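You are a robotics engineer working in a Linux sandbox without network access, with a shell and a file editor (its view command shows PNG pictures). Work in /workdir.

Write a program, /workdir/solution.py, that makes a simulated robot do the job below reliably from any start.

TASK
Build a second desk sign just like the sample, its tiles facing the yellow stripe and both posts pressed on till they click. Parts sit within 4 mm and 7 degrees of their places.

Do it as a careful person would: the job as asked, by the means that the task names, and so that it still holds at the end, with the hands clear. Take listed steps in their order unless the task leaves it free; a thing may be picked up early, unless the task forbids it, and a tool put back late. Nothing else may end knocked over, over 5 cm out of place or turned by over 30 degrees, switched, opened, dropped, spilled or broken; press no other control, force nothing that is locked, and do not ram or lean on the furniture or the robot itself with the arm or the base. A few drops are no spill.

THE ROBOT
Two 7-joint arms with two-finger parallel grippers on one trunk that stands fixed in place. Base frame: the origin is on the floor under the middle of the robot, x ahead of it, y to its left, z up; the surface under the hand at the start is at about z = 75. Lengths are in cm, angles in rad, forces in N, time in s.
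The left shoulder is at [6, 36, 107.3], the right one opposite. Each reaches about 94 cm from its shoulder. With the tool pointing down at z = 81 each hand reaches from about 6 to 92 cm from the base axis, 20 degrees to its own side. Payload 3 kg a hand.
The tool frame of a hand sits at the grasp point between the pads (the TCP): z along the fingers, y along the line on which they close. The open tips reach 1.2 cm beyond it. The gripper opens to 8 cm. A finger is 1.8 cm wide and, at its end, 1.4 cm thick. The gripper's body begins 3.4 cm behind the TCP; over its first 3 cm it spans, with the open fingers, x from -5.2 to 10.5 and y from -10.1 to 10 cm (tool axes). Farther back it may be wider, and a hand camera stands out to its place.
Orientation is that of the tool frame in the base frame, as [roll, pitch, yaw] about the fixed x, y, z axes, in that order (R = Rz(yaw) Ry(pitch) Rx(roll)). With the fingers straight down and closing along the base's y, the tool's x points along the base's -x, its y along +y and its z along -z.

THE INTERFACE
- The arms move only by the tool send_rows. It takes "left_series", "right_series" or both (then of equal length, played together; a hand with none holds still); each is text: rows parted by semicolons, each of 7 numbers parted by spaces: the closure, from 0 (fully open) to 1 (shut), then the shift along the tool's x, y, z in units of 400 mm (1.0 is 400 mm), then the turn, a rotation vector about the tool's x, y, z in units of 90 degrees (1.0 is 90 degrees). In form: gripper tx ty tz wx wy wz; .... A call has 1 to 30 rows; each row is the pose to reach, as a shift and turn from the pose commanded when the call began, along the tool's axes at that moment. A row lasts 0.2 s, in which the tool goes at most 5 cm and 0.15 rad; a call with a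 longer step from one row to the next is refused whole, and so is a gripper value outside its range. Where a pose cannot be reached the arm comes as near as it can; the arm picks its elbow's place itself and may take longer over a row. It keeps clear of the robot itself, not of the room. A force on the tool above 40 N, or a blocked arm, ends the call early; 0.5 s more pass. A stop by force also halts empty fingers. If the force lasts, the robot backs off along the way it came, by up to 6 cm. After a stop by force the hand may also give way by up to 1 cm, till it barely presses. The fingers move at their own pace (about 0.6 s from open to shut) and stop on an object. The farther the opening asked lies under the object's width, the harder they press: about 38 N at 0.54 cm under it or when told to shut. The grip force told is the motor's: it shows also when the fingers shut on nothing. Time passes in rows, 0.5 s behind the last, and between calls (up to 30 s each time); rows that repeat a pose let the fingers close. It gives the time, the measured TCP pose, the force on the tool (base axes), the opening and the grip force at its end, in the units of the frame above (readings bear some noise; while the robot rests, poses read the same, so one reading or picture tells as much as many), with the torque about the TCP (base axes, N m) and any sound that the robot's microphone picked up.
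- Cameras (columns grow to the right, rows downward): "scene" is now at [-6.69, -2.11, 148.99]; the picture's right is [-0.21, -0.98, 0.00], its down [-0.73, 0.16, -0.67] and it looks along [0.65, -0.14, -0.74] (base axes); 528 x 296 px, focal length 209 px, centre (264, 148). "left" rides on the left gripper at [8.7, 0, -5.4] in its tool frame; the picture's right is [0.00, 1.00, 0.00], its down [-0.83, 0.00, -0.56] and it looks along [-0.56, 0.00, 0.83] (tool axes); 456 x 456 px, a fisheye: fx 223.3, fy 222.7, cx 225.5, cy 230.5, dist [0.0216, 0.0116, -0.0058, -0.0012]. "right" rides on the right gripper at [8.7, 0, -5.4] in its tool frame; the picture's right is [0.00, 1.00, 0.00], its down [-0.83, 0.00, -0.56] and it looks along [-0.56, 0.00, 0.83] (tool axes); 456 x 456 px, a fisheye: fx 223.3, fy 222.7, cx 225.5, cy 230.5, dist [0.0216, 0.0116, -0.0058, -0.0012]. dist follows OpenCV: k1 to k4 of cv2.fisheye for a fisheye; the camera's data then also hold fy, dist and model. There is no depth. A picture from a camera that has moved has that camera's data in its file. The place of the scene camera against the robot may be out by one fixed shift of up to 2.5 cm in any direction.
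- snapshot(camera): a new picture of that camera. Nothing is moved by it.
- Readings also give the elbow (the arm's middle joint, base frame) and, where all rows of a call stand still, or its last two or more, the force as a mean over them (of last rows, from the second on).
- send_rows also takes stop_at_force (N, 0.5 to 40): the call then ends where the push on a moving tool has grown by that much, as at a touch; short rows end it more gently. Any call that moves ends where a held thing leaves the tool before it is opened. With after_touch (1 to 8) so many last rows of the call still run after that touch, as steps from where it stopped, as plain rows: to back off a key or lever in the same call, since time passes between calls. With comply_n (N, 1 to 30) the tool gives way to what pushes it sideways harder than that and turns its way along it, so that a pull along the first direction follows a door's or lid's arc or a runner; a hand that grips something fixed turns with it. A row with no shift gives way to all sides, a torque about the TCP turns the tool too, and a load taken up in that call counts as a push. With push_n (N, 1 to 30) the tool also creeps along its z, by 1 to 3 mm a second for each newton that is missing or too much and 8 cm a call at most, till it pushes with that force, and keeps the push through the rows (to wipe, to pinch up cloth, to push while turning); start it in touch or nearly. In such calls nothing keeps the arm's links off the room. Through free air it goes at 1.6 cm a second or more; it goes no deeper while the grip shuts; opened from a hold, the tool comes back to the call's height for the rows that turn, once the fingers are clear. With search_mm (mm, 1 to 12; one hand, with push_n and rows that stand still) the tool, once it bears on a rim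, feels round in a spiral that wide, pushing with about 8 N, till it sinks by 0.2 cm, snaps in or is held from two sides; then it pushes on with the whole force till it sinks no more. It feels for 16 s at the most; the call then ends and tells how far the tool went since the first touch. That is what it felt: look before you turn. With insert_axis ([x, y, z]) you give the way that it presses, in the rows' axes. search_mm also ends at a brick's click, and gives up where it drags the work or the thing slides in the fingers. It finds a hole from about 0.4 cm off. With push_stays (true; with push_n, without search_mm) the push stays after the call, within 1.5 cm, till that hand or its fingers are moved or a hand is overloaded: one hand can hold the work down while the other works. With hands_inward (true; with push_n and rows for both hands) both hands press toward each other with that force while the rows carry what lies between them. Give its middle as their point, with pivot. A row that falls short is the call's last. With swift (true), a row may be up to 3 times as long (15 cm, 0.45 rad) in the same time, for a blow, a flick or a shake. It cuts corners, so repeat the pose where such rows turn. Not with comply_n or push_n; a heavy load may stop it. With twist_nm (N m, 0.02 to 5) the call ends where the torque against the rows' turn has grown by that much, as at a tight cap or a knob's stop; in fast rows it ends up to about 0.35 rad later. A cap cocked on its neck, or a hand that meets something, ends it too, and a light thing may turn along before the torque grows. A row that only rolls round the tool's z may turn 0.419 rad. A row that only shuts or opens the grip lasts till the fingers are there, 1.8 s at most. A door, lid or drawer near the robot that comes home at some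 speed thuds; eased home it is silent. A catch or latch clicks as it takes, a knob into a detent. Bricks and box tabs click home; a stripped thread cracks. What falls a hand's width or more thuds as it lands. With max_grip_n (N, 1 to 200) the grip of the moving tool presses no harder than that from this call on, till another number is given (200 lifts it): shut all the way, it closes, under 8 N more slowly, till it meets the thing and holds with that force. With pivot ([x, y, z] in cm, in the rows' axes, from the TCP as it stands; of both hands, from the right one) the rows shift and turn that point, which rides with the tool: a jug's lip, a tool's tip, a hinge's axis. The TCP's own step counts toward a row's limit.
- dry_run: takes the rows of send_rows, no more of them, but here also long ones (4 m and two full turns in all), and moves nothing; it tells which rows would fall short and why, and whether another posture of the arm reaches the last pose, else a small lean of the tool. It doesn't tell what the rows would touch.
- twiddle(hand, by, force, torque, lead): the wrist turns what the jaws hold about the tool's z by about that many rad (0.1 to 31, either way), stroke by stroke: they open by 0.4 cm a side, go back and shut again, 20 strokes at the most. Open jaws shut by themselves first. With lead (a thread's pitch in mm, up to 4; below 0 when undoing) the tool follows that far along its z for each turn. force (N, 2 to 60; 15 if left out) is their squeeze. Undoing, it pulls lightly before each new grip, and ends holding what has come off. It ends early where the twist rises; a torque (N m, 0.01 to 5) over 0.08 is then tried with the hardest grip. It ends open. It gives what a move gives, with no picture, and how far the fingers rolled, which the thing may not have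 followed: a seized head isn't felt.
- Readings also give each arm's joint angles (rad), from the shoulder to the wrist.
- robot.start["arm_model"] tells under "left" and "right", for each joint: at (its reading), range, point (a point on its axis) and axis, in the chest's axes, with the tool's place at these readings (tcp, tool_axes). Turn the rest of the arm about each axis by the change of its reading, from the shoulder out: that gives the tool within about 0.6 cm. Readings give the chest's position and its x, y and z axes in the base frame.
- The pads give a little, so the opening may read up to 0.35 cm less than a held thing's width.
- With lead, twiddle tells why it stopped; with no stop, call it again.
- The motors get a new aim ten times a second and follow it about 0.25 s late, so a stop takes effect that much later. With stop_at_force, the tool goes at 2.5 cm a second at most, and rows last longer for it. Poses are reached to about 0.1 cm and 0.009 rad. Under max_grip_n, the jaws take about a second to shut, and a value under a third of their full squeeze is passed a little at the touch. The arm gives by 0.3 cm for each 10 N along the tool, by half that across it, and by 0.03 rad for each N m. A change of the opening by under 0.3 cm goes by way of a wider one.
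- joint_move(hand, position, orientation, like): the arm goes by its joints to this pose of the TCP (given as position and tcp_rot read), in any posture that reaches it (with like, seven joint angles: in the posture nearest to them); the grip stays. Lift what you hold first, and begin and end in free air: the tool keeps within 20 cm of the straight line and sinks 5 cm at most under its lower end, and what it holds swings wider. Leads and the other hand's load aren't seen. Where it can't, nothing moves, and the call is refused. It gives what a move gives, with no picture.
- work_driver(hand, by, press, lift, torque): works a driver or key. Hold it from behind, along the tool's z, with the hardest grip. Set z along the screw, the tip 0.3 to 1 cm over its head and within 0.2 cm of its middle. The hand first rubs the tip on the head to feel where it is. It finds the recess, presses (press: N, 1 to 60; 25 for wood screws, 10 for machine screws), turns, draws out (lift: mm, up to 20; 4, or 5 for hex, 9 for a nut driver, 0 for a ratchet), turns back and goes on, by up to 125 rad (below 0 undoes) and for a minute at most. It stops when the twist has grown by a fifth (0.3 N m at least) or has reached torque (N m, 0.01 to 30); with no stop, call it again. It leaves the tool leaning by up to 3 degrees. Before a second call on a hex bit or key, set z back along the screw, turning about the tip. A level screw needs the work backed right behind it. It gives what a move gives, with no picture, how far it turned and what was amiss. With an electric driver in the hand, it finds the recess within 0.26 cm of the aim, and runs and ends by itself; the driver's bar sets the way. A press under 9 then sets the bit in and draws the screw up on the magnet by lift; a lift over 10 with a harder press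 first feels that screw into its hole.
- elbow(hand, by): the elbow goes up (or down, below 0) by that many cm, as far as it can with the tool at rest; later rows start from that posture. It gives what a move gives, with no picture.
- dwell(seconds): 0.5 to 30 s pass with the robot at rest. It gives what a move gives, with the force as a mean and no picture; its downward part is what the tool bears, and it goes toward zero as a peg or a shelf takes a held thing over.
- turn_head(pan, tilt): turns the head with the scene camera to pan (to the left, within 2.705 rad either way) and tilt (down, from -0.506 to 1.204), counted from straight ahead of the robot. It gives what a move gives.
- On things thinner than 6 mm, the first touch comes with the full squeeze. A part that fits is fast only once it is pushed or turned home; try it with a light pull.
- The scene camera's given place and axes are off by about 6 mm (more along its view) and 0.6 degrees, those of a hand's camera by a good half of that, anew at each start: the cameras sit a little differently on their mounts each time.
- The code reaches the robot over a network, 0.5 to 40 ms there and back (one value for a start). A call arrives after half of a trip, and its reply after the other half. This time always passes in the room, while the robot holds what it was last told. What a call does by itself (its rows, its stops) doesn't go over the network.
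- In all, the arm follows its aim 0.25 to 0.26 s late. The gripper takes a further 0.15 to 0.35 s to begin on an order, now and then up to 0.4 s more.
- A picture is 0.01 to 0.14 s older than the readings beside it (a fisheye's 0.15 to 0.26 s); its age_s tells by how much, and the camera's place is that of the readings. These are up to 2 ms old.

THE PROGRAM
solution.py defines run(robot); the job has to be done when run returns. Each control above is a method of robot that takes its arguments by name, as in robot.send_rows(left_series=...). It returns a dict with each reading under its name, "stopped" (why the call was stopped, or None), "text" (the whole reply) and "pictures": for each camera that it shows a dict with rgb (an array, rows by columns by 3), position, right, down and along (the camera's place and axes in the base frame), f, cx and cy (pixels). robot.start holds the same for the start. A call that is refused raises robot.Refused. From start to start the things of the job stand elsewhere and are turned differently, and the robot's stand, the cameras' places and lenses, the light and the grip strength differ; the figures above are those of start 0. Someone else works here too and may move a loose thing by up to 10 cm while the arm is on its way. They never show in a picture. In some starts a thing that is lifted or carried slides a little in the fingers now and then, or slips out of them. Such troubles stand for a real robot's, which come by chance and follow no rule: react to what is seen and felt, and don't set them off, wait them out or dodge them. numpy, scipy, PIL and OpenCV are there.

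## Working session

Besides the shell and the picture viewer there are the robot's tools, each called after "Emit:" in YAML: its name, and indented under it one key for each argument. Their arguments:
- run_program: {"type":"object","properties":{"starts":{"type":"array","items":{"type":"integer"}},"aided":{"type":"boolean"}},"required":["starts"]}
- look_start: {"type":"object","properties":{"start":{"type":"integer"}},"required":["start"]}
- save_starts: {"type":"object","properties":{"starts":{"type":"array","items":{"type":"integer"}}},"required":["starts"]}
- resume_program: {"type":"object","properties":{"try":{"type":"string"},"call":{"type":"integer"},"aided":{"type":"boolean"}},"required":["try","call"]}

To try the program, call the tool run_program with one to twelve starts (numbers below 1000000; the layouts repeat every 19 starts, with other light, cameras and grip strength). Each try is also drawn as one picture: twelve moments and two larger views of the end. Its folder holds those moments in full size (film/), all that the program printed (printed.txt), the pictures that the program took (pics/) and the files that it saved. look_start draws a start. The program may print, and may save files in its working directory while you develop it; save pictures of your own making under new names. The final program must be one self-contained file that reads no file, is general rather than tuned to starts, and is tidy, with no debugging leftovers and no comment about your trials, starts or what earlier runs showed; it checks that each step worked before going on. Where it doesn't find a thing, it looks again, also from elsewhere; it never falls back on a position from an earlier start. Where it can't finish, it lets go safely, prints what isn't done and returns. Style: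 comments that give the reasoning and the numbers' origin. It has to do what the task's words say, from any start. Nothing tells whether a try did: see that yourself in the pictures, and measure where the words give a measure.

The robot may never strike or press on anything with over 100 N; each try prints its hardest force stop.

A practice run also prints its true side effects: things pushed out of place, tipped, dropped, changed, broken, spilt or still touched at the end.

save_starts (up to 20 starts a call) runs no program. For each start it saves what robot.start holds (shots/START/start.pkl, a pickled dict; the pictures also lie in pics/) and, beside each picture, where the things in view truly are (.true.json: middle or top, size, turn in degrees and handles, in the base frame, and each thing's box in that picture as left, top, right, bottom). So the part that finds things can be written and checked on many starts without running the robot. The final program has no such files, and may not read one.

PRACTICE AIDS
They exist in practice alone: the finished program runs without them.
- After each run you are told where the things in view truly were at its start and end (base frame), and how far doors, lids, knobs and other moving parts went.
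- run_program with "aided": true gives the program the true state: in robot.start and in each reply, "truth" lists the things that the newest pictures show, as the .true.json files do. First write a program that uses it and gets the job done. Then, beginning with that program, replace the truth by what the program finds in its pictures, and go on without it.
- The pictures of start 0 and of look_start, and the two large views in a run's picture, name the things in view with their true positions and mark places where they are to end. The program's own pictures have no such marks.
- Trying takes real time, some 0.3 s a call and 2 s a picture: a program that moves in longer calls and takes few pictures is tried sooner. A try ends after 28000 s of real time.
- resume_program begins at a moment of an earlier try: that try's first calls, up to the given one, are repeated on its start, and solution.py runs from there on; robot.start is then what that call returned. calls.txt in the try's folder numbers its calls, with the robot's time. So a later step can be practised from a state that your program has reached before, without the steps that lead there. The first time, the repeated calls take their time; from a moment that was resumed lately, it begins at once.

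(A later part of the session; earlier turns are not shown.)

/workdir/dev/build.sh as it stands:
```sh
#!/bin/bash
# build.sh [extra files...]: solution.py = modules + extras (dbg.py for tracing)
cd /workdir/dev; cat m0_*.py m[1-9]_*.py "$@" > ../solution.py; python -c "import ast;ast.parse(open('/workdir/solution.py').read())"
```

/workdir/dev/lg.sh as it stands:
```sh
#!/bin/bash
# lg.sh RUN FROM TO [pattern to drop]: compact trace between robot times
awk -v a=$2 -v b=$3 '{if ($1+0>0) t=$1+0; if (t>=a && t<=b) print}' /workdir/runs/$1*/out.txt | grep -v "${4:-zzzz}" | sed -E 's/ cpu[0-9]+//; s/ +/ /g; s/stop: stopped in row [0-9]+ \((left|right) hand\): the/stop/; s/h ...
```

```bash
cd /workdir/dev; grep -c BAD /tmp/o1 /tmp/o2; head -5 /tmp/o1; head -5 /tmp/o2; awk '{print $(NF-1)}' /tmp/o1 | sort | uniq -c; awk '{print $(NF-1)}' /tmp/o2 | sort | uniq -c
```

```text
/tmp/o1:0
/tmp/o2:0
ok 0 8 rail [ 63.5 -49.2] 146 0 1s
ok 0 25 rail [ 55.7 -48.6] 141 0 1s
ok 0 26 rail [ 60.7 -48.3] 146 0 1s
ok 0 29 rail [ 61.2 -48.5] 148 0 1s
ok 1 3 rail [ 84.6 -26.6] -83 4 6s
ok 0 1 foot [ 64.9 -16.6] -83 0 1s
ok 0 18 foot [62.8 -8.5] -82 0 1s
ok 0 19 foot [ 57.2 -11. ] -88 0 1s
ok 0 23 foot [54.1 -8.8] -82 1 3s
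ok 1 3 foot [64.8  2.6] -159 3 4s
     20 0
     27 1
     13 2
      7 3
      2 4
     31 0
     19 1
     14 2
     12 3
```

```bash
cd /workdir/dev; ./build.sh dbg.py; python -c "
import importlib.util as u; s=u.spec_from_file_location('s','/workdir/solution.py'); m=u.module_from_spec(s); s.loader.exec_module(m); print('ok')"
```

```text
ok
```

Emit:
run_program:
  starts: [153,154,158,161,164,165,168,152,155,156,157,160]
  aided: false

```text
start 153: the program ran to its end; ended at 1009 s after 612 calls; force stops 0; side effects: none; picture: runs/024_start153/film.png
truly, at the start (base frame, cm): sign foot middle [62.6, 8.4, 76.5], turned -161.0 degrees; number eight tile middle [67.2, 36.2, 79.0], turned -88.0 degrees; number two tile middle [67.6, 23.0, 79.0], turned -88.0 degrees; arrow tile middle [75.6, 36.5, 79.0], turned -88.0 degrees; number four tile middle [75.8, 29.9, 79.0], turned -88.0 degrees; top rail middle [82.5, -20.9, 76.1], turned -85.0 degrees; sign post middle [84.1, 5.0, 77.7], turned -26.0 degrees; sign post middle [71.5, -3.6, 77.7], turned -95.0 degrees; stapler arm middle [63.1, -65.0, 79.1], turned to -0.0 degrees (shut 0.0, open 9.0); number three tile middle [67.4, 29.6, 79.0], turned -88.0 degrees; stapler middle [63.0, -65.0, 76.6], turned -20.0 degrees; tile holder middle [71.6, 29.8, 76.1], turned -88.0 degrees; number six tile middle [76.0, 23.3, 79.0], turned -88.0 degrees; pen middle [73.0, -75.0, 75.5], turned -65.0 degrees
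truly, at the end (base frame, cm): sign foot middle [65.0, 5.0, 76.5], turned 79.0 degrees; number eight tile middle [65.4, 7.0, 78.8], turned 79.0 degrees; number two tile middle [63.7, -1.6, 78.8], turned 79.0 degrees; arrow tile middle [66.2, 11.4, 78.8], turned 79.0 degrees; number four tile middle [64.5, 2.7, 78.8], turned 79.0 degrees; top rail middle [65.0, 5.0, 81.6], turned -101.0 degrees; sign post middle [66.9, 14.7, 79.8], turned -36.0 degrees; sign post middle [63.1, -4.6, 79.8], turned -105.0 degrees; stapler arm middle [63.1, -65.0, 79.1], turned to -0.0 degrees (shut 0.0, open 9.0); stapler middle [63.0, -65.0, 76.6], turned -20.0 degrees; number three tile middle [67.4, 29.6, 79.0], turned -88.0 degrees; highlighter middle [79.0, -65.0, 75.9], turned -10.0 degrees; tile holder middle [71.6, 29.8, 76.1], turned -88.0 degrees; pen middle [73.0, -75.0, 75.5], turned -65.0 degrees; number six tile middle [76.0, 23.3, 79.0], turned -88.0 degrees; front right aerial middle [97.0, 45.3, 82.0], turned to -16.2 degrees (shut 0.0, open -75.0)
truly, parts that move: stapler arm turns from 0 (shut) to 9 (open) degrees: -0 at the start, -0 to -0 on the way, -0 at the end; front right aerial turns from 0 (shut) to -75 (open) degrees: -16.2 at the start, -16.2 to -16.2 on the way, -16.2 at the end; tape end slides from 0 (shut) to 90 (open) mm: 0 at the start, 0 to 0 on the way, 0 at the end; right aerial turns from 0 (shut) to -75 (open) degrees: -5.1 at the start, -5.1 to -5.1 on the way, -5.1 at the end; cable flap turns from 0 (shut) to 100 (open) degrees: 27 at the start, 27 to 27 on the way, 27 at the end; pairing button slides from 0 (shut) to 2 (open) mm: -0 at the start, -0 to -0 on the way, -0 at the end; wi-fi button slides from 0 (shut) to 2 (open) mm: -0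 at the start, -0 to -0 on the way, -0 at the end
The sign is built.

start 154: the program ran to its end; ended at 1538 s after 907 calls; force stops 0; side effects: none; picture: runs/024_start154/film.png
truly, at the start (base frame, cm): sign foot middle [57.9, -3.5, 76.5], turned -63.0 degrees; number eight tile middle [64.1, 26.1, 79.0], turned -83.0 degrees; number two tile middle [65.7, 13.0, 79.0], turned -83.0 degrees; arrow tile middle [72.4, 27.1, 79.0], turned -83.0 degrees; number four tile middle [73.3, 20.6, 79.0], turned -83.0 degrees; top rail middle [71.7, -40.3, 76.6], turned 116.0 degrees; sign post middle [61.8, -22.0, 75.8], turned -175.0 degrees; sign post middle [68.6, -21.9, 77.7], turned -125.0 degrees; number three tile middle [64.9, 19.5, 79.0], turned -83.0 degrees; tile holder middle [69.1, 20.1, 76.1], turned -83.0 degrees; number six tile middle [74.1, 14.0, 79.0], turned -83.0 degrees; post holder middle [67.7, -30.4, 76.0], turned -90.0 degrees; sample sign middle [90.4, -34.8, 80.2], turned -85.0 degrees; front right aerial middle [97.0, 35.3, 82.0], turned to -16.2 degrees (shut 0.0, open -75.0); clear tape roll middle [90.1, -17.2, 75.6], turned -90.0 degrees
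truly, at the end (base frame, cm): sign foot middle [72.5, -5.0, 76.5], turned -93.0 degrees; number eight tile middle [72.4, -7.2, 78.8], turned -93.0 degrees; number two tile middle [72.9, 1.7, 78.8], turned -93.0 degrees; arrow tile middle [72.2, -11.6, 78.8], turned -93.0 degrees; number four tile middle [72.6, -2.8, 78.8], turned -93.0 degrees; top rail middle [72.5, -4.9, 81.6], turned -93.0 degrees; sign post middle [72.0, -14.8, 79.8], turned 133.0 degrees; sign post middle [73.0, 4.8, 79.8], turned -110.0 degrees; post holder middle [67.7, -30.4, 76.0], turned -90.0 degrees; stapler arm middle [63.1, -75.1, 79.1], turned to -0.0 degrees (shut 0.0, open 9.0); stapler middle [63.0, -75.0, 76.6], turned -20.0 degrees; number three tile middle [64.9, 19.5, 79.0], turned -83.0 degrees; sample sign middle [90.4, -34.8, 80.2], turned -85.0 degrees; highlighter middle [79.0, -75.0, 75.9], turned -10.0 degrees; tile holder middle [69.1, 20.1, 76.1], turned -83.0 degrees; front right aerial middle [97.0, 35.3, 82.0], turned to -16.2 degrees (shut 0.0, open -75.0)
truly, parts that move: front right aerial turns from 0 (shut) to -75 (open) degrees: -16.2 at the start, -16.2 to -16.2 on the way, -16.2 at the end; stapler arm turns from 0 (shut) to 9 (open) degrees: -0 at the start, -0 to -0 on the way, -0 at the end; router power button slides from 0 (shut) to 2 (open) mm: -0 at the start, -0 to -0 on the way, -0 at the end; tape end slides from 0 (shut) to 90 (open) mm: 0 at the start, 0 to 0 on the way, 0 at the end; right aerial turns from 0 (shut) to -75 (open) degrees: -5.1 at the start, -5.1 to -5.1 on the way, -5.1 at the end
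The sign is built.

start 158: the program ran to its end; ended at 1678 s after 979 calls; force stops 0; side effects: none; picture: runs/024_start158/film.png
truly, at the start (base frame, cm): sign foot middle [41.2, 8.0, 76.5], turned 102.0 degrees; number eight tile middle [51.3, 29.3, 79.0], turned -88.0 degrees; number two tile middle [51.7, 16.2, 79.0], turned -88.0 degrees; arrow tile middle [59.7, 29.6, 79.0], turned -88.0 degrees; number four tile middle [59.9, 23.0, 79.0], turned -88.0 degrees; top rail middle [54.3, -21.1, 75.8], turned 0.0 degrees; sign post middle [61.1, -24.8, 78.9], turned 136.0 degrees; sign post middle [44.8, -26.5, 78.9], turned -55.0 degrees; number three tile middle [51.5, 22.8, 79.0], turned -88.0 degrees; tile holder middle [55.7, 22.9, 76.1], turned -88.0 degrees; number six tile middle [60.1, 16.4, 79.0], turned -88.0 degrees; clear tape roll middle [75.1, -17.2, 75.6], turned -90.0 degrees; empty tape core middle [77.2, -1.7, 78.7], turned 100.0 degrees; tape spindle middle [77.2, -1.3, 78.7], turned 90.0 degrees; tape dispenser middle [76.2, -1.3, 77.6], turned -90.0 degrees; sample sign middle [72.8, -34.1, 80.2], turned -98.0 degrees
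truly, at the end (base frame, cm): sign foot middle [55.0, -4.9, 76.5], turned 102.0 degrees; number eight tile middle [54.6, -2.9, 78.8], turned 102.0 degrees; number two tile middle [56.4, -11.5, 78.8], turned 102.0 degrees; arrow tile middle [53.6, 1.4, 78.8], turned 102.0 degrees; number four tile middle [55.5, -7.2, 78.8], turned 102.0 degrees; top rail middle [55.0, -4.9, 81.6], turned -78.0 degrees; sign post middle [57.1, -14.5, 79.8], turned 123.0 degrees; sign post middle [52.9, 4.8, 79.8], turned -83.0 degrees; sample sign middle [72.8, -34.1, 80.2], turned -98.0 degrees; front right aerial middle [82.0, 35.3, 82.0], turned to -16.2 degrees (shut 0.0, open -75.0); network plug middle [82.6, 42.9, 77.9], turned -99.0 degrees; router power plug middle [84.8, 52.3, 77.7], turned -99.0 degrees; sticky note middle [89.0, 46.5, 81.4], turned -88.0 degrees; front left aerial middle [88.2, 60.4, 79.9], turned to 63.7 degrees (shut 0.0, open 75.0); post holder middle [53.5, -30.0, 76.0], turned -90.0 degrees; highlighter middle [64.0, -75.0, 75.9], turned -10.0 degrees
truly, parts that move: front right aerial turns from 0 (shut) to -75 (open) degrees: -16.2 at the start, -16.2 to -16.2 on the way, -16.2 at the end; front left aerial turns from 0 (shut) to 75 (open) degrees: 63.7 at the start, 63.7 to 63.7 on the way, 63.7 at the end; left aerial turns from 0 (shut) to -75 (open) degrees: -11.8 at the start, -11.8 to -11.8 on the way, -11.8 at the end; right aerial turns from 0 (shut) to -75 (open) degrees: -5.1 at the start, -5.1 to -5.1 on the way, -5.1 at the end; rear right aerial turns from 0 (shut) to 75 (open) degrees: 8.5 at the start, 8.5 to 8.5 on the way, 8.5 at the end; router power button slides from 0 (shut) to 2 (open) mm: -0 at the start, -0 to -0 on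 the way, -0 at the end; wi-fi button slides from 0 (shut) to 2 (open) mm: -0 at the start, -0 to -0 on the way, -0 at the end; stapler arm turns from 0 (shut) to 9 (open) degrees: -0 at the start, -0 to -0 on the way, -0 at the end
The sign is built.

start 161: the program ran to its end; ended at 927 s after 579 calls; force stops 0; side effects: none; picture: runs/024_start161/film.png
truly, at the start (base frame, cm): sign foot middle [57.0, 5.4, 76.5], turned -100.0 degrees; number eight tile middle [60.6, 40.2, 79.0], turned -88.0 degrees; number two tile middle [61.0, 27.0, 79.0], turned -88.0 degrees; arrow tile middle [69.0, 40.5, 79.0], turned -88.0 degrees; number four tile middle [69.2, 33.9, 79.0], turned -88.0 degrees; top rail middle [64.9, -20.7, 77.0], turned 65.0 degrees; sign post middle [74.3, 12.2, 77.7], turned -161.0 degrees; sign post middle [49.6, -12.2, 77.7], turned -68.0 degrees; number three tile middle [60.8, 33.6, 79.0], turned -88.0 degrees; tile holder middle [65.0, 33.8, 76.1], turned -88.0 degrees; number six tile middle [69.4, 27.3, 79.0], turned -88.0 degrees; post holder middle [65.6, -19.8, 76.0], turned -93.0 degrees
truly, at the end (base frame, cm): sign foot middle [64.3, 4.2, 76.5], turned -100.0 degrees; number eight tile middle [63.9, 2.2, 78.8], turned -100.0 degrees; number two tile middle [65.5, 10.9, 78.8], turned -100.0 degrees; arrow tile middle [63.1, -2.3, 78.8], turned -100.0 degrees; number four tile middle [64.7, 6.5, 78.8], turned -100.0 degrees; top rail middle [64.3, 4.3, 81.6], turned 80.0 degrees; sign post middle [66.1, 13.9, 79.8], turned 136.0 degrees; sign post middle [62.5, -5.5, 79.8], turned -88.0 degrees; number three tile middle [60.8, 33.6, 79.0], turned -88.0 degrees; stapler arm middle [58.1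, -65.0, 79.1], turned to -0.0 degrees (shut 0.0, open 9.0); tile holder middle [65.0, 33.8, 76.1], turned -88.0 degrees; stapler middle [58.0, -65.0, 76.6], turned -20.0 degrees; highlighter middle [74.0, -65.0, 75.9], turned -10.0 degrees; number six tile middle [69.4, 27.3, 79.0], turned -88.0 degrees; front right aerial middle [92.0, 45.3, 82.0], turned to -16.2 degrees (shut 0.0, open -75.0); pen middle [68.0, -75.0, 75.5], turned -65.0 degrees
truly, parts that move: front right aerial turns from 0 (shut) to -75 (open) degrees: -16.2 at the start, -16.2 to -16.2 on the way, -16.2 at the end; pairing button slides from 0 (shut) to 2 (open) mm: -0 at the start, -0 to -0 on the way, -0 at the end; wi-fi button slides from 0 (shut) to 2 (open) mm: -0 at the start, -0 to -0 on the way, -0 at the end; stapler arm turns from 0 (shut) to 9 (open) degrees: -0 at the start, -0 to -0 on the way, -0 at the end; tape end slides from 0 (shut) to 90 (open) mm: 0 at the start, 0 to 0 on the way, 0 at the end; right aerial turns from 0 (shut) to -75 (open) degrees: -5.1 at the start, -5.1 to -5.1 on the way, -5.1 at the end
The sign is built.

start 164: the program ran to its end; ended at 659 s after 437 calls; force stops 0; side effects: none; picture: runs/024_start164/film.png
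truly, at the start (base frame, cm): sign foot middle [60.7, -17.8, 76.5], turned -23.0 degrees; number eight tile middle [59.0, 22.1, 79.0], turned -79.0 degrees; number two tile middle [61.4, 9.1, 79.0], turned -79.0 degrees; arrow tile middle [67.2, 23.6, 79.0], turned -79.0 degrees; number four tile middle [68.4, 17.1, 79.0], turned -79.0 degrees; top rail middle [64.4, -38.0, 77.0], turned 59.0 degrees; sign post middle [75.8, -25.5, 77.7], turned 62.0 degrees; sign post middle [64.8, -5.8, 77.7], turned 120.0 degrees; number three tile middle [60.2, 15.6, 79.0], turned -79.0 degrees; number six tile middle [69.6, 10.6, 79.0], turned -79.0 degrees; tile holder middle [64.3, 16.4, 76.1], turned -79.0 degrees; post holder middle [61.4, -34.8, 76.0], turned -87.0 degrees; front right aerial middle [92.0, 30.3, 82.0], turned to -16.2 degrees (shut 0.0, open -75.0); clear tape roll middle [85.1, -22.2, 75.6], turned -90.0 degrees; sample sign middle [82.8, -45.7, 80.2], turned -105.0 degrees; empty tape core middle [87.2, -6.7, 78.7], turned 100.0 degrees
truly, at the end (base frame, cm): sign foot middle [69.9, -17.6, 76.5], turned -174.0 degrees; number eight tile middle [67.9, -17.8, 78.8], turned -174.0 degrees; number two tile middle [76.6, -16.8, 78.8], turned -174.0 degrees; arrow tile middle [63.4, -18.3, 78.8], turned -174.0 degrees; number four tile middle [72.2, -17.4, 78.8], turned -174.0 degrees; top rail middle [70.0, -17.6, 81.6], turned 6.0 degrees; sign post middle [79.7, -16.5, 79.8], turned 65.0 degrees; sign post middle [60.1, -18.7, 79.8], turned 92.0 degrees; sample sign middle [82.8, -45.7, 80.2], turned -105.0 degrees; post holder middle [61.4, -34.8, 76.0], turned -87.0 degrees; stapler arm middle [58.1, -80.1, 79.1], turned to -0.0 degrees (shut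 0.0, open 9.0); router power plug middle [94.8, 47.3, 77.7], turned -99.0 degrees; network plug middle [92.6, 37.9, 77.9], turned -99.0 degrees; front right aerial middle [92.0, 30.3, 82.0], turned to -16.2 degrees (shut 0.0, open -75.0); front left aerial middle [98.2, 55.4, 79.9], turned to 63.7 degrees (shut 0.0, open 75.0); stapler middle [58.0, -80.0, 76.6], turned -20.0 degrees
truly, parts that move: front right aerial turns from 0 (shut) to -75 (open) degrees: -16.2 at the start, -16.2 to -16.2 on the way, -16.2 at the end; front left aerial turns from 0 (shut) to 75 (open) degrees: 63.7 at the start, 63.7 to 63.7 on the way, 63.7 at the end; stapler arm turns from 0 (shut) to 9 (open) degrees: -0 at the start, -0 to -0 on the way, -0 at the end; right aerial turns from 0 (shut) to -75 (open) degrees: -5.1 at the start, -5.1 to -5.1 on the way, -5.1 at the end; router power button slides from 0 (shut) to 2 (open) mm: -0 at the start, -0 to -0 on the way, -0 at the end; tape end slides from 0 (shut) to 90 (open) mm: 0 at the start, 0 to 0 on the way, 0 at the end; cable flap turns from 0 (shut) to 100 (open) degrees: 27 at the start, 27 to 27 on the way, 27 at the end; pairing button slides from 0 (shut) to 2 (open) mm: -0 at the start, -0 to -0 on the way, -0 at the end
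The sign is built.

start 165: the program ran to its end; ended at 721 s after 472 calls; force stops 0; side effects: none; picture: runs/024_start165/film.png
truly, at the start (base frame, cm): sign foot middle [53.8, 4.7, 76.5], turned 103.0 degrees; number eight tile middle [60.6, 36.6, 79.0], turned -74.0 degrees; number two tile middle [64.3, 23.9, 79.0], turned -74.0 degrees; arrow tile middle [68.7, 38.9, 79.0], turned -74.0 degrees; number four tile middle [70.5, 32.6, 79.0], turned -74.0 degrees; top rail middle [77.3, -19.6, 75.8], turned 99.0 degrees; sign post middle [71.4, -4.6, 77.7], turned 118.0 degrees; sign post middle [67.6, -6.3, 77.7], turned -117.0 degrees; number three tile middle [62.4, 30.2, 79.0], turned -74.0 degrees; post holder middle [63.5, -20.0, 76.0], turned -90.0 degrees; tile holder middle [66.5, 31.4, 76.1], turned -74.0 degrees; number six tile middle [72.3, 26.2, 79.0], turned -74.0 degrees; clear tape roll middle [85.1, -7.2, 75.6], turned -90.0 degrees; sample sign middle [86.6, -24.7, 80.2], turned -90.0 degrees; empty tape core middle [87.2, 8.4, 78.7], turned 100.0 degrees; tape dispenser middle [86.2, 8.7, 77.6], turned -90.0 degrees
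truly, at the end (base frame, cm): sign foot middle [65.1, 7.5, 76.5], turned 43.0 degrees; number eight tile middle [66.7, 9.0, 78.8], turned 43.0 degrees; number two tile middle [60.2, 2.9, 78.8], turned 43.0 degrees; arrow tile middle [70.0, 12.0, 78.8], turned 43.0 degrees; number four tile middle [63.4, 5.9, 78.8], turned 43.0 degrees; top rail middle [65.1, 7.4, 81.6], turned -137.0 degrees; sign post middle [72.3, 14.2, 79.8], turned 110.0 degrees; sign post middle [57.9, 0.8, 79.8], turned -133.0 degrees; stapler arm middle [58.1, -65.0, 79.1], turned to -0.0 degrees (shut 0.0, open 9.0); number three tile middle [62.4, 30.2, 79.0], turned -74.0 degrees; stapler middle [58.0, -65.0, 76.6], turned -20.0 degrees; highlighter middle [74.0, -65.0, 75.9], turned -10.0 degrees; tile holder middle [66.5, 31.4, 76.1], turned -74.0 degrees; front right aerial middle [92.0, 45.3, 82.0], turned to -16.2 degrees (shut 0.0, open -75.0); number six tile middle [72.3, 26.2, 79.0], turned -74.0 degrees; pen middle [68.0, -75.0, 75.5], turned -65.0 degrees
truly, parts that move: front right aerial turns from 0 (shut) to -75 (open) degrees: -16.2 at the start, -16.2 to -16.2 on the way, -16.2 at the end; stapler arm turns from 0 (shut) to 9 (open) degrees: -0 at the start, -0 to -0 on the way, -0 at the end; tape end slides from 0 (shut) to 90 (open) mm: 0 at the start, 0 to 0 on the way, 0 at the end; right aerial turns from 0 (shut) to -75 (open) degrees: -5.1 at the start, -5.1 to -5.1 on the way, -5.1 at the end; pairing button slides from 0 (shut) to 2 (open) mm: -0 at the start, -0 to -0 on the way, -0 at the end; wi-fi button slides from 0 (shut) to 2 (open) mm: -0 at the start, -0 to -0 on the way, -0 at the end
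The sign is built.

start 168: the program ran to its end; ended at 1242 s after 750 calls; force stops 0; side effects: none; picture: runs/024_start168/film.png
truly, at the start (base frame, cm): sign foot middle [50.3, -10.3, 76.5], turned -12.0 degrees; number eight tile middle [51.1, 35.6, 79.0], turned -98.0 degrees; number two tile middle [49.3, 22.5, 79.0], turned -98.0 degrees; arrow tile middle [59.4, 34.4, 79.0], turned -98.0 degrees; number four tile middle [58.5, 27.9, 79.0], turned -98.0 degrees; top rail middle [56.1, -27.7, 77.8], turned -4.0 degrees; sign post middle [62.5, 4.0, 77.7], turned -54.0 degrees; sign post middle [61.7, -24.4, 78.9], turned 43.0 degrees; post holder middle [56.2, -24.9, 76.0], turned -94.0 degrees; number three tile middle [50.2, 29.1, 79.0], turned -98.0 degrees; number six tile middle [57.6, 21.4, 79.0], turned -98.0 degrees; tile holder middle [54.4, 28.5, 76.1], turned -98.0 degrees; clear tape roll middle [75.1, -12.2, 75.6], turned -90.0 degrees; front right aerial middle [82.0, 40.3, 82.0], turned to -16.2 degrees (shut 0.0, open -75.0); sample sign middle [76.2, -28.8, 80.2], turned -77.0 degrees; empty tape core middle [77.2, 3.3, 78.7], turned 100.0 degrees
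truly, at the end (base frame, cm): sign foot middle [60.0, 0.0, 76.5], turned -72.0 degrees; number eight tile middle [60.6, -2.0, 78.8], turned -73.0 degrees; number two tile middle [57.9, 6.4, 78.8], turned -72.0 degrees; arrow tile middle [62.0, -6.3, 78.8], turned -73.0 degrees; number four tile middle [59.3, 2.2, 78.8], turned -72.0 degrees; top rail middle [60.0, 0.1, 81.6], turned -72.0 degrees; sign post middle [57.0, 9.4, 79.8], turned -49.0 degrees; sign post middle [62.9, -9.3, 79.8], turned 119.0 degrees; highlighter middle [64.0, -70.0, 75.9], turned -10.0 degrees; sample sign middle [76.2, -28.8, 80.2], turned -77.0 degrees; number three tile middle [50.2, 29.1, 79.0], turned -98.0 degrees; stapler arm middle [48.1, -70.1, 79.1], turned to -0.0 degrees (shut 0.0, open 9.0); right aerial middle [90.8, 36.2, 82.4], turned to -5.1 degrees (shut 0.0, open -75.0); tile holder middle [54.4, 28.5, 76.1], turned -98.0 degrees; stapler middle [48.0, -70.0, 76.6], turned -20.0 degrees; wireless router middle [94.2, 48.6, 78.2], turned -99.0 degrees
truly, parts that move: front right aerial turns from 0 (shut) to -75 (open) degrees: -16.2 at the start, -16.2 to -16.2 on the way, -16.2 at the end; right aerial turns from 0 (shut) to -75 (open) degrees: -5.1 at the start, -5.1 to -5.1 on the way, -5.1 at the end; stapler arm turns from 0 (shut) to 9 (open) degrees: -0 at the start, -0 to -0 on the way, -0 at the end; rear right aerial turns from 0 (shut) to 75 (open) degrees: 8.5 at the start, 8.5 to 8.5 on the way, 8.5 at the end; tape end slides from 0 (shut) to 90 (open) mm: 0 at the start, 0 to 0 on the way, 0 at the end; pairing button slides from 0 (shut) to 2 (open) mm: -0 at the start, -0 to -0 on the way, -0 at the end; router power button slides from 0 (shut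) to 2 (open) mm: -0 at the start, -0 to -0 on the way, -0 at the end; front left aerial turns from 0 (shut) to 75 (open) degrees: 63.7 at the start, 63.7 to 63.7 on the way, 63.7 at the end
The sign is built.

start 152: the program ran to its end; ended at 940 s after 604 calls; force stops 0; side effects: none; picture: runs/024_start152/film.png
truly, at the start (base frame, cm): sign foot middle [59.7, -15.8, 76.5], turned -84.0 degrees; number eight tile middle [55.9, 23.5, 79.0], turned -79.0 degrees; number two tile middle [58.4, 10.5, 79.0], turned -79.0 degrees; arrow tile middle [64.2, 25.1, 79.0], turned -79.0 degrees; number four tile middle [65.4, 18.6, 79.0], turned -79.0 degrees; top rail middle [60.6, -40.4, 77.0], turned 144.0 degrees; sign post middle [68.7, -13.1, 77.7], turned -90.0 degrees; sign post middle [51.9, -21.8, 77.7], turned 152.0 degrees; number three tile middle [57.2, 17.0, 79.0], turned -79.0 degrees; number six tile middle [66.7, 12.1, 79.0], turned -79.0 degrees; tile holder middle [61.3, 17.8, 76.1], turned -79.0 degrees; post holder middle [57.3, -35.4, 76.0], turned -94.0 degrees; sample sign middle [81.3, -38.0, 80.2], turned -69.0 degrees; clear tape roll middle [80.1, -22.2, 75.6], turned -90.0 degrees; front right aerial middle [87.0, 30.3, 82.0], turned to -16.2 degrees (shut 0.0, open -75.0); empty tape core middle [82.2, -6.6, 78.7], turned 100.0 degrees
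truly, at the end (base frame, cm): sign foot middle [59.7, -15.8, 76.5], turned -84.0 degrees; number eight tile middle [59.9, -17.9, 78.8], turned -84.0 degrees; number two tile middle [59.0, -9.1, 78.8], turned -84.0 degrees; arrow tile middle [60.4, -22.3, 78.8], turned -84.0 degrees; number four tile middle [59.4, -13.5, 78.8], turned -84.0 degrees; top rail middle [59.7, -15.7, 81.6], turned 96.0 degrees; sign post middle [58.7, -6.0, 79.8], turned 170.0 degrees; sign post middle [60.7, -25.6, 79.8], turned 134.0 degrees; post holder middle [57.3, -35.4, 76.0], turned -94.0 degrees; sample sign middle [81.3, -38.0, 80.2], turned -69.0 degrees; network plug middle [87.6, 37.9, 77.9], turned -99.0 degrees; front right aerial middle [87.0, 30.3, 82.0], turned to -16.2 degrees (shut 0.0, open -75.0); front left aerial middle [93.2, 55.4, 79.9], turned to 63.7 degrees (shut 0.0, open 75.0); sticky note middle [94.0, 41.6, 81.4], turned -88.0 degrees; stapler arm middle [53.1, -80.0, 79.1], turned to -0.0 degrees (shut 0.0, open 9.0); left aerial middle [100.3, 48.6, 83.5], turned to -11.8 degrees (shut 0.0, open -75.0)
truly, parts that move: front right aerial turns from 0 (shut) to -75 (open) degrees: -16.2 at the start, -16.2 to -16.2 on the way, -16.2 at the end; front left aerial turns from 0 (shut) to 75 (open) degrees: 63.7 at the start, 63.7 to 63.7 on the way, 63.7 at the end; stapler arm turns from 0 (shut) to 9 (open) degrees: -0 at the start, -0 to -0 on the way, -0 at the end; right aerial turns from 0 (shut) to -75 (open) degrees: -5.1 at the start, -5.1 to -5.1 on the way, -5.1 at the end; router power button slides from 0 (shut) to 2 (open) mm: -0 at the start, -0 to -0 on the way, -0 at the end; tape end slides from 0 (shut) to 90 (open) mm: 0 at the start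, 0 to 0 on the way, 0 at the end; pairing button slides from 0 (shut) to 2 (open) mm: -0 at the start, -0 to -0 on the way, -0 at the end; wi-fi button slides from 0 (shut) to 2 (open) mm: -0 at the start, -0 to -0 on the way, -0 at the end
The sign is built.

start 155: the program ran to its end; ended at 666 s after 441 calls; force stops 0; side effects: none; picture: runs/024_start155/film.png
truly, at the start (base frame, cm): sign foot middle [65.5, -5.7, 76.5], turned -94.0 degrees; number eight tile middle [53.3, 29.4, 79.0], turned -91.0 degrees; number two tile middle [53.0, 16.2, 79.0], turned -91.0 degrees; arrow tile middle [61.7, 29.2, 79.0], turned -91.0 degrees; number four tile middle [61.5, 22.6, 79.0], turned -91.0 degrees; top rail middle [42.3, -6.4, 75.8], turned 81.0 degrees; sign post middle [51.3, 2.8, 77.7], turned 59.0 degrees; sign post middle [58.4, -37.3, 77.7], turned 135.0 degrees; clear tape roll middle [75.1, -17.2, 75.6], turned -90.0 degrees; empty tape core middle [77.2, -1.6, 78.7], turned 100.0 degrees; tape spindle middle [77.2, -1.3, 78.7], turned 90.0 degrees; tape dispenser middle [76.2, -1.3, 77.6], turned -90.0 degrees; number three tile middle [53.1, 22.8, 79.0], turned -91.0 degrees; post holder middle [51.6, -26.5, 76.0], turned -91.0 degrees; tile holder middle [57.3, 22.7, 76.1], turned -91.0 degrees; number six tile middle [61.4, 16.0, 79.0], turned -91.0 degrees
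truly, at the end (base frame, cm): sign foot middle [65.5, -5.7, 76.5], turned -94.0 degrees; number eight tile middle [65.3, -7.8, 78.8], turned -94.0 degrees; number two tile middle [66.0, 1.1, 78.8], turned -94.0 degrees; arrow tile middle [65.0, -12.3, 78.8], turned -94.0 degrees; number four tile middle [65.7, -3.4, 78.8], turned -94.0 degrees; top rail middle [65.6, -5.6, 81.6], turned 86.0 degrees; sign post middle [66.2, 4.2, 79.8], turned 51.0 degrees; sign post middle [64.8, -15.5, 79.8], turned 101.0 degrees; sample sign middle [74.2, -38.7, 80.2], turned -79.0 degrees; front right aerial middle [82.0, 35.3, 82.0], turned to -16.2 degrees (shut 0.0, open -75.0); network plug middle [82.6, 42.9, 77.9], turned -99.0 degrees; sticky note middle [89.0, 46.6, 81.4], turned -88.0 degrees; front left aerial middle [88.2, 60.4, 79.9], turned to 63.7 degrees (shut 0.0, open 75.0); highlighter middle [64.0, -75.0, 75.9], turned -10.0 degrees; right aerial middle [90.8, 31.2, 82.4], turned to -5.1 degrees (shut 0.0, open -75.0); number three tile middle [53.1, 22.8, 79.0], turned -91.0 degrees
truly, parts that move: front right aerial turns from 0 (shut) to -75 (open) degrees: -16.2 at the start, -16.2 to -16.2 on the way, -16.2 at the end; front left aerial turns from 0 (shut) to 75 (open) degrees: 63.7 at the start, 63.7 to 63.7 on the way, 63.7 at the end; left aerial turns from 0 (shut) to -75 (open) degrees: -11.8 at the start, -11.8 to -11.8 on the way, -11.8 at the end; right aerial turns from 0 (shut) to -75 (open) degrees: -5.1 at the start, -5.1 to -5.1 on the way, -5.1 at the end; router power button slides from 0 (shut) to 2 (open) mm: -0 at the start, -0 to -0 on the way, -0 at the end; wi-fi button slides from 0 (shut) to 2 (open) mm: -0 at the start, -0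 to -0 on the way, -0 at the end; tape end slides from 0 (shut) to 90 (open) mm: 0 at the start, 0 to 0 on the way, 0 at the end; stapler arm turns from 0 (shut) to 9 (open) degrees: -0 at the start, -0 to -0 on the way, -0 at the end
The sign is built.

start 156: the program ran to its end; ended at 657 s after 436 calls; force stops 0; side effects: none; picture: runs/024_start156/film.png
truly, at the start (base frame, cm): sign foot middle [57.8, 0.6, 76.5], turned 155.0 degrees; number eight tile middle [59.0, 38.2, 79.0], turned -87.0 degrees; number two tile middle [59.7, 25.1, 79.0], turned -87.0 degrees; arrow tile middle [67.4, 38.7, 79.0], turned -87.0 degrees; number four tile middle [67.7, 32.1, 79.0], turned -87.0 degrees; top rail middle [68.5, -27.7, 76.8], turned 81.0 degrees; sign post middle [72.7, 1.2, 77.7], turned 113.0 degrees; sign post middle [48.7, -19.3, 78.9], turned 125.0 degrees; number three tile middle [59.3, 31.7, 79.0], turned -87.0 degrees; post holder middle [59.5, -19.9, 76.0], turned -86.0 degrees; clear tape roll middle [80.1, -7.2, 75.6], turned -90.0 degrees; tile holder middle [63.5, 31.9, 76.1], turned -87.0 degrees; number six tile middle [68.0, 25.5, 79.0], turned -87.0 degrees; sample sign middle [85.0, -27.8, 80.2], turned -81.0 degrees; empty tape core middle [82.2, 8.4, 78.7], turned 100.0 degrees; tape spindle middle [82.2, 8.7, 78.7], turned 90.0 degrees
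truly, at the end (base frame, cm): sign foot middle [57.8, 0.6, 76.5], turned 155.0 degrees; number eight tile middle [55.8, 1.6, 78.8], turned 155.0 degrees; number two tile middle [63.8, -2.3, 78.8], turned 155.0 degrees; arrow tile middle [51.7, 3.5, 78.8], turned 155.0 degrees; number four tile middle [59.8, -0.4, 78.8], turned 155.0 degrees; top rail middle [57.8, 0.6, 81.6], turned 154.0 degrees; sign post middle [66.7, -3.6, 79.8], turned 87.0 degrees; sign post middle [48.9, 4.8, 79.8], turned 104.0 degrees; stapler arm middle [53.1, -65.0, 79.1], turned to -0.0 degrees (shut 0.0, open 9.0); front right aerial middle [87.0, 45.3, 82.0], turned to -16.2 degrees (shut 0.0, open -75.0); highlighter middle [69.0, -65.0, 75.9], turned -10.0 degrees; number three tile middle [59.3, 31.7, 79.0], turned -87.0 degrees; stapler middle [53.0, -65.0, 76.6], turned -20.0 degrees; tile holder middle [63.5, 31.9, 76.1], turned -87.0 degrees; number six tile middle [68.1, 25.5, 79.0], turned -87.0 degrees; pen middle [63.0, -75.0, 75.5], turned -65.0 degrees
truly, parts that move: front right aerial turns from 0 (shut) to -75 (open) degrees: -16.2 at the start, -16.2 to -16.2 on the way, -16.2 at the end; stapler arm turns from 0 (shut) to 9 (open) degrees: -0 at the start, -0 to -0 on the way, -0 at the end; pairing button slides from 0 (shut) to 2 (open) mm: -0 at the start, -0 to -0 on the way, -0 at the end; tape end slides from 0 (shut) to 90 (open) mm: 0 at the start, 0 to 0 on the way, 0 at the end; right aerial turns from 0 (shut) to -75 (open) degrees: -5.1 at the start, -5.1 to -5.1 on the way, -5.1 at the end; router power button slides from 0 (shut) to 2 (open) mm: -0 at the start, -0 to -0 on the way, -0 at the end; wi-fi button slides from 0 (shut) to 2 (open) mm: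 -0 at the start, -0 to -0 on the way, -0 at the end; front left aerial turns from 0 (shut) to 75 (open) degrees: 63.7 at the start, 63.7 to 63.7 on the way, 63.7 at the end
The sign is built.

start 157: the program ran to its end; ended at 710 s after 472 calls; force stops 0; side effects: none; picture: runs/024_start157/film.png
truly, at the start (base frame, cm): sign foot middle [59.6, 5.0, 76.5], turned -101.0 degrees; number eight tile middle [56.0, 44.4, 79.0], turned -94.0 degrees; number two tile middle [55.2, 31.2, 79.0], turned -94.0 degrees; arrow tile middle [64.4, 43.9, 79.0], turned -94.0 degrees; number four tile middle [64.0, 37.3, 79.0], turned -94.0 degrees; top rail middle [55.9, -24.9, 76.6], turned 54.0 degrees; sign post middle [65.5, -11.2, 78.9], turned 161.0 degrees; sign post middle [51.5, 17.7, 77.7], turned 176.0 degrees; number three tile middle [55.6, 37.8, 79.0], turned -94.0 degrees; tile holder middle [59.8, 37.6, 76.1], turned -94.0 degrees; number six tile middle [63.6, 30.7, 79.0], turned -94.0 degrees; post holder middle [59.5, -14.6, 76.0], turned -90.0 degrees; sample sign middle [83.0, -19.7, 80.2], turned -117.0 degrees; front right aerial middle [87.0, 50.3, 82.0], turned to -16.2 degrees (shut 0.0, open -75.0); clear tape roll middle [80.1, -2.2, 75.6], turned -90.0 degrees; network plug middle [87.6, 57.9, 77.9], turned -99.0 degrees
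truly, at the end (base frame, cm): sign foot middle [59.6, 4.9, 76.5], turned -101.0 degrees; number eight tile middle [59.2, 2.9, 78.8], turned -101.0 degrees; number two tile middle [60.9, 11.5, 78.8], turned -101.0 degrees; arrow tile middle [58.3, -1.6, 78.8], turned -101.0 degrees; number four tile middle [60.1, 7.2, 78.8], turned -101.0 degrees; top rail middle [59.6, 5.0, 81.6], turned 79.0 degrees; sign post middle [57.6, -4.7, 79.8], turned 146.0 degrees; sign post middle [61.5, 14.6, 79.8], turned 160.0 degrees; stapler arm middle [53.1, -60.0, 79.1], turned to -0.0 degrees (shut 0.0, open 9.0); highlighter middle [69.0, -60.0, 75.9], turned -10.0 degrees; tile holder middle [59.8, 37.6, 76.1], turned -94.0 degrees; front right aerial middle [87.0, 50.3, 82.0], turned to -16.2 degrees (shut 0.0, open -75.0); number six tile middle [63.6, 30.7, 79.0], turned -93.0 degrees; stapler middle [53.0, -60.0, 76.6], turned -20.0 degrees; pen middle [63.0, -70.0, 75.5], turned -65.0 degrees; network plug middle [87.6, 57.9, 77.9], turned -99.0 degrees
truly, parts that move: front right aerial turns from 0 (shut) to -75 (open) degrees: -16.2 at the start, -16.2 to -16.2 on the way, -16.2 at the end; right aerial turns from 0 (shut) to -75 (open) degrees: -5.1 at the start, -5.1 to -5.1 on the way, -5.1 at the end; stapler arm turns from 0 (shut) to 9 (open) degrees: -0 at the start, -0 to -0 on the way, -0 at the end; tape end slides from 0 (shut) to 90 (open) mm: 0 at the start, 0 to 0 on the way, 0 at the end; pairing button slides from 0 (shut) to 2 (open) mm: -0 at the start, -0 to -0 on the way, -0 at the end
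The sign is built.

start 160: the program ran to its end; ended at 1158 s after 753 calls; force stops 0; side effects: none; picture: runs/024_start160/film.png
truly, at the start (base frame, cm): sign foot middle [78.9, -8.3, 76.5], turned -50.0 degrees; number eight tile middle [74.9, 30.5, 79.0], turned -89.0 degrees; number two tile middle [75.0, 17.3, 79.0], turned -89.0 degrees; arrow tile middle [83.3, 30.6, 79.0], turned -89.0 degrees; number four tile middle [83.3, 24.0, 79.0], turned -89.0 degrees; top rail middle [74.3, -21.3, 76.1], turned 5.0 degrees; sign post middle [59.6, -14.2, 77.7], turned -60.0 degrees; sign post middle [61.7, -0.5, 77.7], turned -91.0 degrees; post holder middle [72.0, -30.2, 76.0], turned -87.0 degrees; number three tile middle [74.9, 23.9, 79.0], turned -89.0 degrees
truly, at the end (base frame, cm): sign foot middle [72.3, -0.1, 76.5], turned -81.0 degrees; number eight tile middle [72.6, -2.2, 78.8], turned -81.0 degrees; number two tile middle [71.2, 6.5, 78.8], turned -81.0 degrees; arrow tile middle [73.3, -6.5, 78.8], turned -81.0 degrees; number four tile middle [71.9, 2.2, 78.8], turned -81.0 degrees; top rail middle [72.2, 0.0, 81.6], turned -80.0 degrees; sign post middle [73.9, -9.8, 79.8], turned -86.0 degrees; sign post middle [70.7, 9.6, 79.8], turned -79.0 degrees; post holder middle [72.0, -30.2, 76.0], turned -87.0 degrees; stapler arm middle [68.1, -75.1, 79.1], turned to -0.0 degrees (shut 0.0, open 9.0); number three tile middle [74.9, 23.9, 79.0], turned -89.0 degrees; stapler middle [68.0, -75.0, 76.6], turned -20.0 degrees; tile holder middle [79.1, 23.9, 76.1], turned -89.0 degrees; highlighter middle [84.0, -75.0, 75.9], turned -10.0 degrees; sample sign middle [97.9, -33.7, 80.2], turned -69.0 degrees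; number six tile middle [83.4, 17.4, 79.0], turned -89.0 degrees
truly, parts that move: front right aerial turns from 0 (shut) to -75 (open) degrees: -16.2 at the start, -16.2 to -16.2 on the way, -16.2 at the end; stapler arm turns from 0 (shut) to 9 (open) degrees: -0 at the start, -0 to -0 on the way, -0 at the end; tape end slides from 0 (shut) to 90 (open) mm: 0 at the start, 0 to 0 on the way, 0 at the end; right aerial turns from 0 (shut) to -75 (open) degrees: -5.1 at the start, -5.1 to -5.1 on the way, -5.1 at the end; cable flap turns from 0 (shut) to 100 (open) degrees: 27 at the start, 27 to 27 on the way, 27 at the end; pairing button slides from 0 (shut) to 2 (open) mm: -0 at the start, -0 to -0 on the way, -0 at the end
The sign is built.
```

```bash
cd /workdir/dev; mkdir -p bak9; cp m*.py bak9/; cat sm.sh; for d in ../runs/024_start*; do echo "$(basename $d): $(grep -h 'TROUBLE\|EXCEPTION' $d/out.txt | awk '{t=$1; $1="";$2="";$3=""; printf "%d%s |", t, $0}' | sed 's/  */ /g; s/ the / /g')"; done
```

```text
#!/bin/bash
# sm.sh RUNPREFIX: one-line-per-start summary
for d in /workdir/runs/$1_start*; do echo "$(basename $d | sed 's/.*start//'): $(tail -1 $d/out.txt | cut -c1-7) untw$(grep -c ' untwist [lr]' $d/out.txt) $(grep '!! TROUBLE' $d/out.txt | sed -E 's/ *!! TROUBLE (the )?/ /; s/^ *//; s/\.[0-9] +/ /' | cut -c1-42 | tr '\n' '|')"; done
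024_start152: 152 post has slid in fingers |245 post has slid in fingers |480 tile has slid in fingers |
024_start153: 205 rail slipped out of right hand |457 tile slipped out of left hand |
024_start154: 194 post has slid in fingers |761 tile has slid in fingers |850 tile has slid in fingers |1009 tile slipped out of left hand |1267 rail slipped out of right hand |1376 fingers missed rail |
024_start155: 
024_start156: 605 part jams on way into its seat |
024_start157: 535 rail has slid in fingers |
024_start158: 349 tile has slid in fingers |542 tile slipped out of left hand |742 tile slipped out of left hand |952 fingers met something on their way down |1212 tile slipped out of left hand |
024_start160: 195 rail slipped out of right hand |631 tile has slid in fingers |949 part jams on way into its seat |966 part jams on way into its seat |982 part jams on way into its seat |999 part jams on way into its seat |1001 rail does not come to rest on posts |
024_start161: 156 fingers did not close on foot as they should |241 post slipped out of left hand |
024_start164: 
024_start165: 
024_start168: 152 post slipped out of left hand |297 post slipped out of right hand |602 post slipped out of right hand |
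```

```bash
cd /workdir/dev; W=330 ./lg.sh 024_start160 895 1160 | grep -v '^ *\(tile\|post\|sample\|foot\)' | grep -v 'sits [lt]\|sits right'; python wr.py 024_start160 2>&1 | cut -c1-260 | head -60
```

```text
 896.0 = pick opening 2.18
 903.8 = locate_foot P[72.4 0.04 75.] y-80.8
 903.8 = check_load P[-0.17 0.04 0.77] y0.2
 907.0 enter right S[72.47 -0.12 82.37] y-261 p-0.01 1.80
 927.3 = enter miss [-0.28 -0.06 1.47]
 949.9 !! TROUBLE the part jams on the way into its seat
 966.1 !! TROUBLE the part jams on the way into its seat
 982.3 !! TROUBLE the part jams on the way into its seat
 999.6 !! TROUBLE the part jams on the way into its seat
1001.8 !! TROUBLE the rail does not come to rest on the posts
1001.8 free_hands
1003.1 put_down right P[77.5 -17.5 75.8] y-20.8
1024.5 survey 3
1063.3 = locate_foot P[72.27 -0.1 75.] y-80.7
1070.0 = survey 
 rail@[77.5 -17.5 75.8] y-21 up[-0. 0. 1.] s0.73
1070.0 place_foot
1070.0 mount rail@[77.5 -17.5 75.8] y-21 up[-0. 0. 1.] s0.73 rail
1084.7 = examine rail@[77.64 -17.44 75.8] y-20 up[0. 0. 1.] s0.71
1084.7 pick Move(mount right S[77.64 -17.44 76.5] y160 p0.00 w2.2 o4.0 -> S[72.27 -0.1 82.3] y-261 p-0.00 c1.8)
1099.0 = pick opening 2.18
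1105.6 = locate_foot P[72.27 -0.09 75.] y-80.7
1105.6 = check_load P[-0.16 0.06 0.67] y0.3
1109.0 enter right S[72.36 -0.24 82.27] y-260 p-0.00 1.80
1115.4 = enter miss [-0.04 -0.07 1.58]
1134.7 = work_in True miss [-0.27 -0.06 0.02] 1.43(-0 1 1) 1.17(-1 1 0) 1.01(-1 -1 1) 0.93(3 -2 2) 0.79(2 -1 1) 0.64(2 -1 2) 0.54(2 -1 2) 0.46(3 -1 2) 0.29(2 -1 1) 0.17(1 1 2) 0.03(2 1 2) 0.02(2 -1 4) 0.01(3 -3 8) 0.01(5 -4 10) 0.01(4 -2 12) 0.02(3 -0 7)
1141.8 = locate_foot P[72.27 -0.09 75.] y-80.7
1141.8 = sits rail True [0.78 0.2 0.33 0.21]
1146.9 = locate_foot P[72.27 -0.09 75.] y-80.8
1153.1 = sits rail True [0.91 0.33 0.36 0.3]
1153.1 free_hands
1158.0 end; calls 753 pictures 138 cpu 70
160 907 1.10@-.28(2,-1,0) .95@-.27(3,0,-6) .75@-.28(4,-0,2) .61@-.30(2,-1,-1) .45@-.29(3,-1,1) .32@-.29(2,-0,3) | | .39@-.19(-1,-3,0) .30@-.13(-2,-1,4) | | .30@-.24(1,0,4) | | .37@-.19(-3,-1,0) .29@-.11(-1,-0,4) | .33@-.04(-5,-2,4)
160 1109 1.17@-.25(-0,-2,-1) 1.01@-.23(-0,-1,3) .93@-.25(3,0,-8) .79@-.27(3,-1,0) .64@-.26(2,-0,-4) .54@-.25(3,-0,-5) .46@-.27(4,-0,-6) .29@-.26(3,-1,-10) .17@-.24(1,-0,4) .03@-.25(3,-0,-7) |
```

```bash
cd /workdir/dev; W=220 ./lg.sh 024_start154 1255 1500 | grep -v '^ *\(tile\|post\|sample\|foot\)' | grep -v 'sits'; cat wr.py
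```

```text
1267.9 * call 753 stop held thing left  [62.8 -0.4 85.68] F [-0.2 0.7 0.2]
1267.9 !! TROUBLE the rail slipped out of the right hand
1267.9 free_hands
1275.3 survey 6
1318.8 = locate_foot P[72.56 -5.01 75.] y-92.8
1340.3 = search rail r16: rail@[62.58 -6.14 75.8] y87 up[-0. 0. 1.] s0.75 | rail@[62.58 -6.14 75.8] y87 up[-0. 0. 1.] s0.74
1340.3 = survey 
 rail@[62.58 -6.14 75.8] y87 up[-0. 0. 1.] s0.75
1340.3 place_foot
1340.3 mount rail@[62.58 -6.14 75.8] y87 up[-0. 0. 1.] s0.75 rail
1364.9 = examine rail@[62.57 -6.12 75.8] y87 up[0. 0. 1.] s0.79
1364.9 drag Move(drag right S[62.57 -6.12 77.8] y0 p0.00 w0.0 o0.0 -> S[58.57 0.81 77.8] y0 p-0.00 c2.3)
1376.8 !! TROUBLE the fingers missed the rail
1376.8 free_hands
1385.2 untwist right
1387.9 = untwist [-0.21 0.21 -0.02 1.91 0. 1.02 -0.23]
1387.9 survey 7
1428.0 = locate_foot P[72.58 -4.98 75.] y-92.7
1449.8 = search rail r16: rail@[58.72 -0.81 75.8] y86 up[-0. 0. 1.] s0.81 | rail@[58.72 -0.81 75.8] y86 up[-0. 0. 1.] s0.81
1449.8 = survey 
 rail@[58.72 -0.81 75.8] y86 up[-0. 0. 1.] s0.81
1449.8 place_foot
1449.8 mount rail@[58.72 -0.81 75.8] y86 up[-0. 0. 1.] s0.81 rail
1465.8 = examine rail@[58.74 -0.77 75.8] y86 up[-0. 0. 1.] s0.73
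1465.8 pick Move(mount right S[58.74 -0.77 76.5] y86 p0.00 w2.2 o4.0 -> S[72.58 -4.98 82.3] y87 p-0.00 c1.5)
1478.8 = pick opening 2.16
1483.2 = locate_foot P[72.53 -5.01 75.] y-92.7
1483.2 = check_load P[-0.03 -0.03 0.64] y179.9
1486.3 enter right S[72.5 -5.03 82.24] y87 p0.00 1.80
1492.8 = enter miss [0.02 0.01 1.42]
# wr.py RUN..: rail descents: x z Fx Fz Ty in the foot frame
import pickle,sys,glob,re,numpy as np
for run in sys.argv[1:]:
  for d in sorted(glob.glob('/workdir/runs/'+run+'*')):
    T=pickle.load(open(d+'/track.pkl','rb'))
    for l in open(d+'/out.txt'):
        if 'locate_foot P' in l: f=np.array([float(x) for x in re.findall(r'-?\d+\.?\d*',l.split('P')[1])[:4]])
        if ' enter ' in l and l.strip().endswith('1.80'):
            t0=float(l.split()[0]); h=l.split()[2]; g=np.array([float(x) for x in re.findall(r'-?\d+\.?\d*',l.split('S')[1])[:3]])
            c,s=np.cos(np.radians(f[3])),np.sin(np.radians(f[3])); R=np.array([[c,s,0],[-s,c,0],[0,0,1]]); o=[]; last=None
            for k,st,r in T:
                if r.get('time_s',-1)<t0: continue
                if st not in('enter','work_in','mount'): break
                p=R@(r[h+'_position']-g); F=R@r[h+'_contact_force']; M=R@r[h+'_ft_torque']
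                if p[2]>1.2: continue
                if st=='mount' : o.append('|')
                if last is None or abs(p[2]-last[2])>.06 or abs(p[0]-last[0])>.06: o.append('%.2f@%.2f(%.0f,%.0f,%d)'%(p[2],p[0],F[0],F[2],M[1]*100)); last=p
            print(d[-3:],int(t0),' '.join(o).replace('0.','.'))
```

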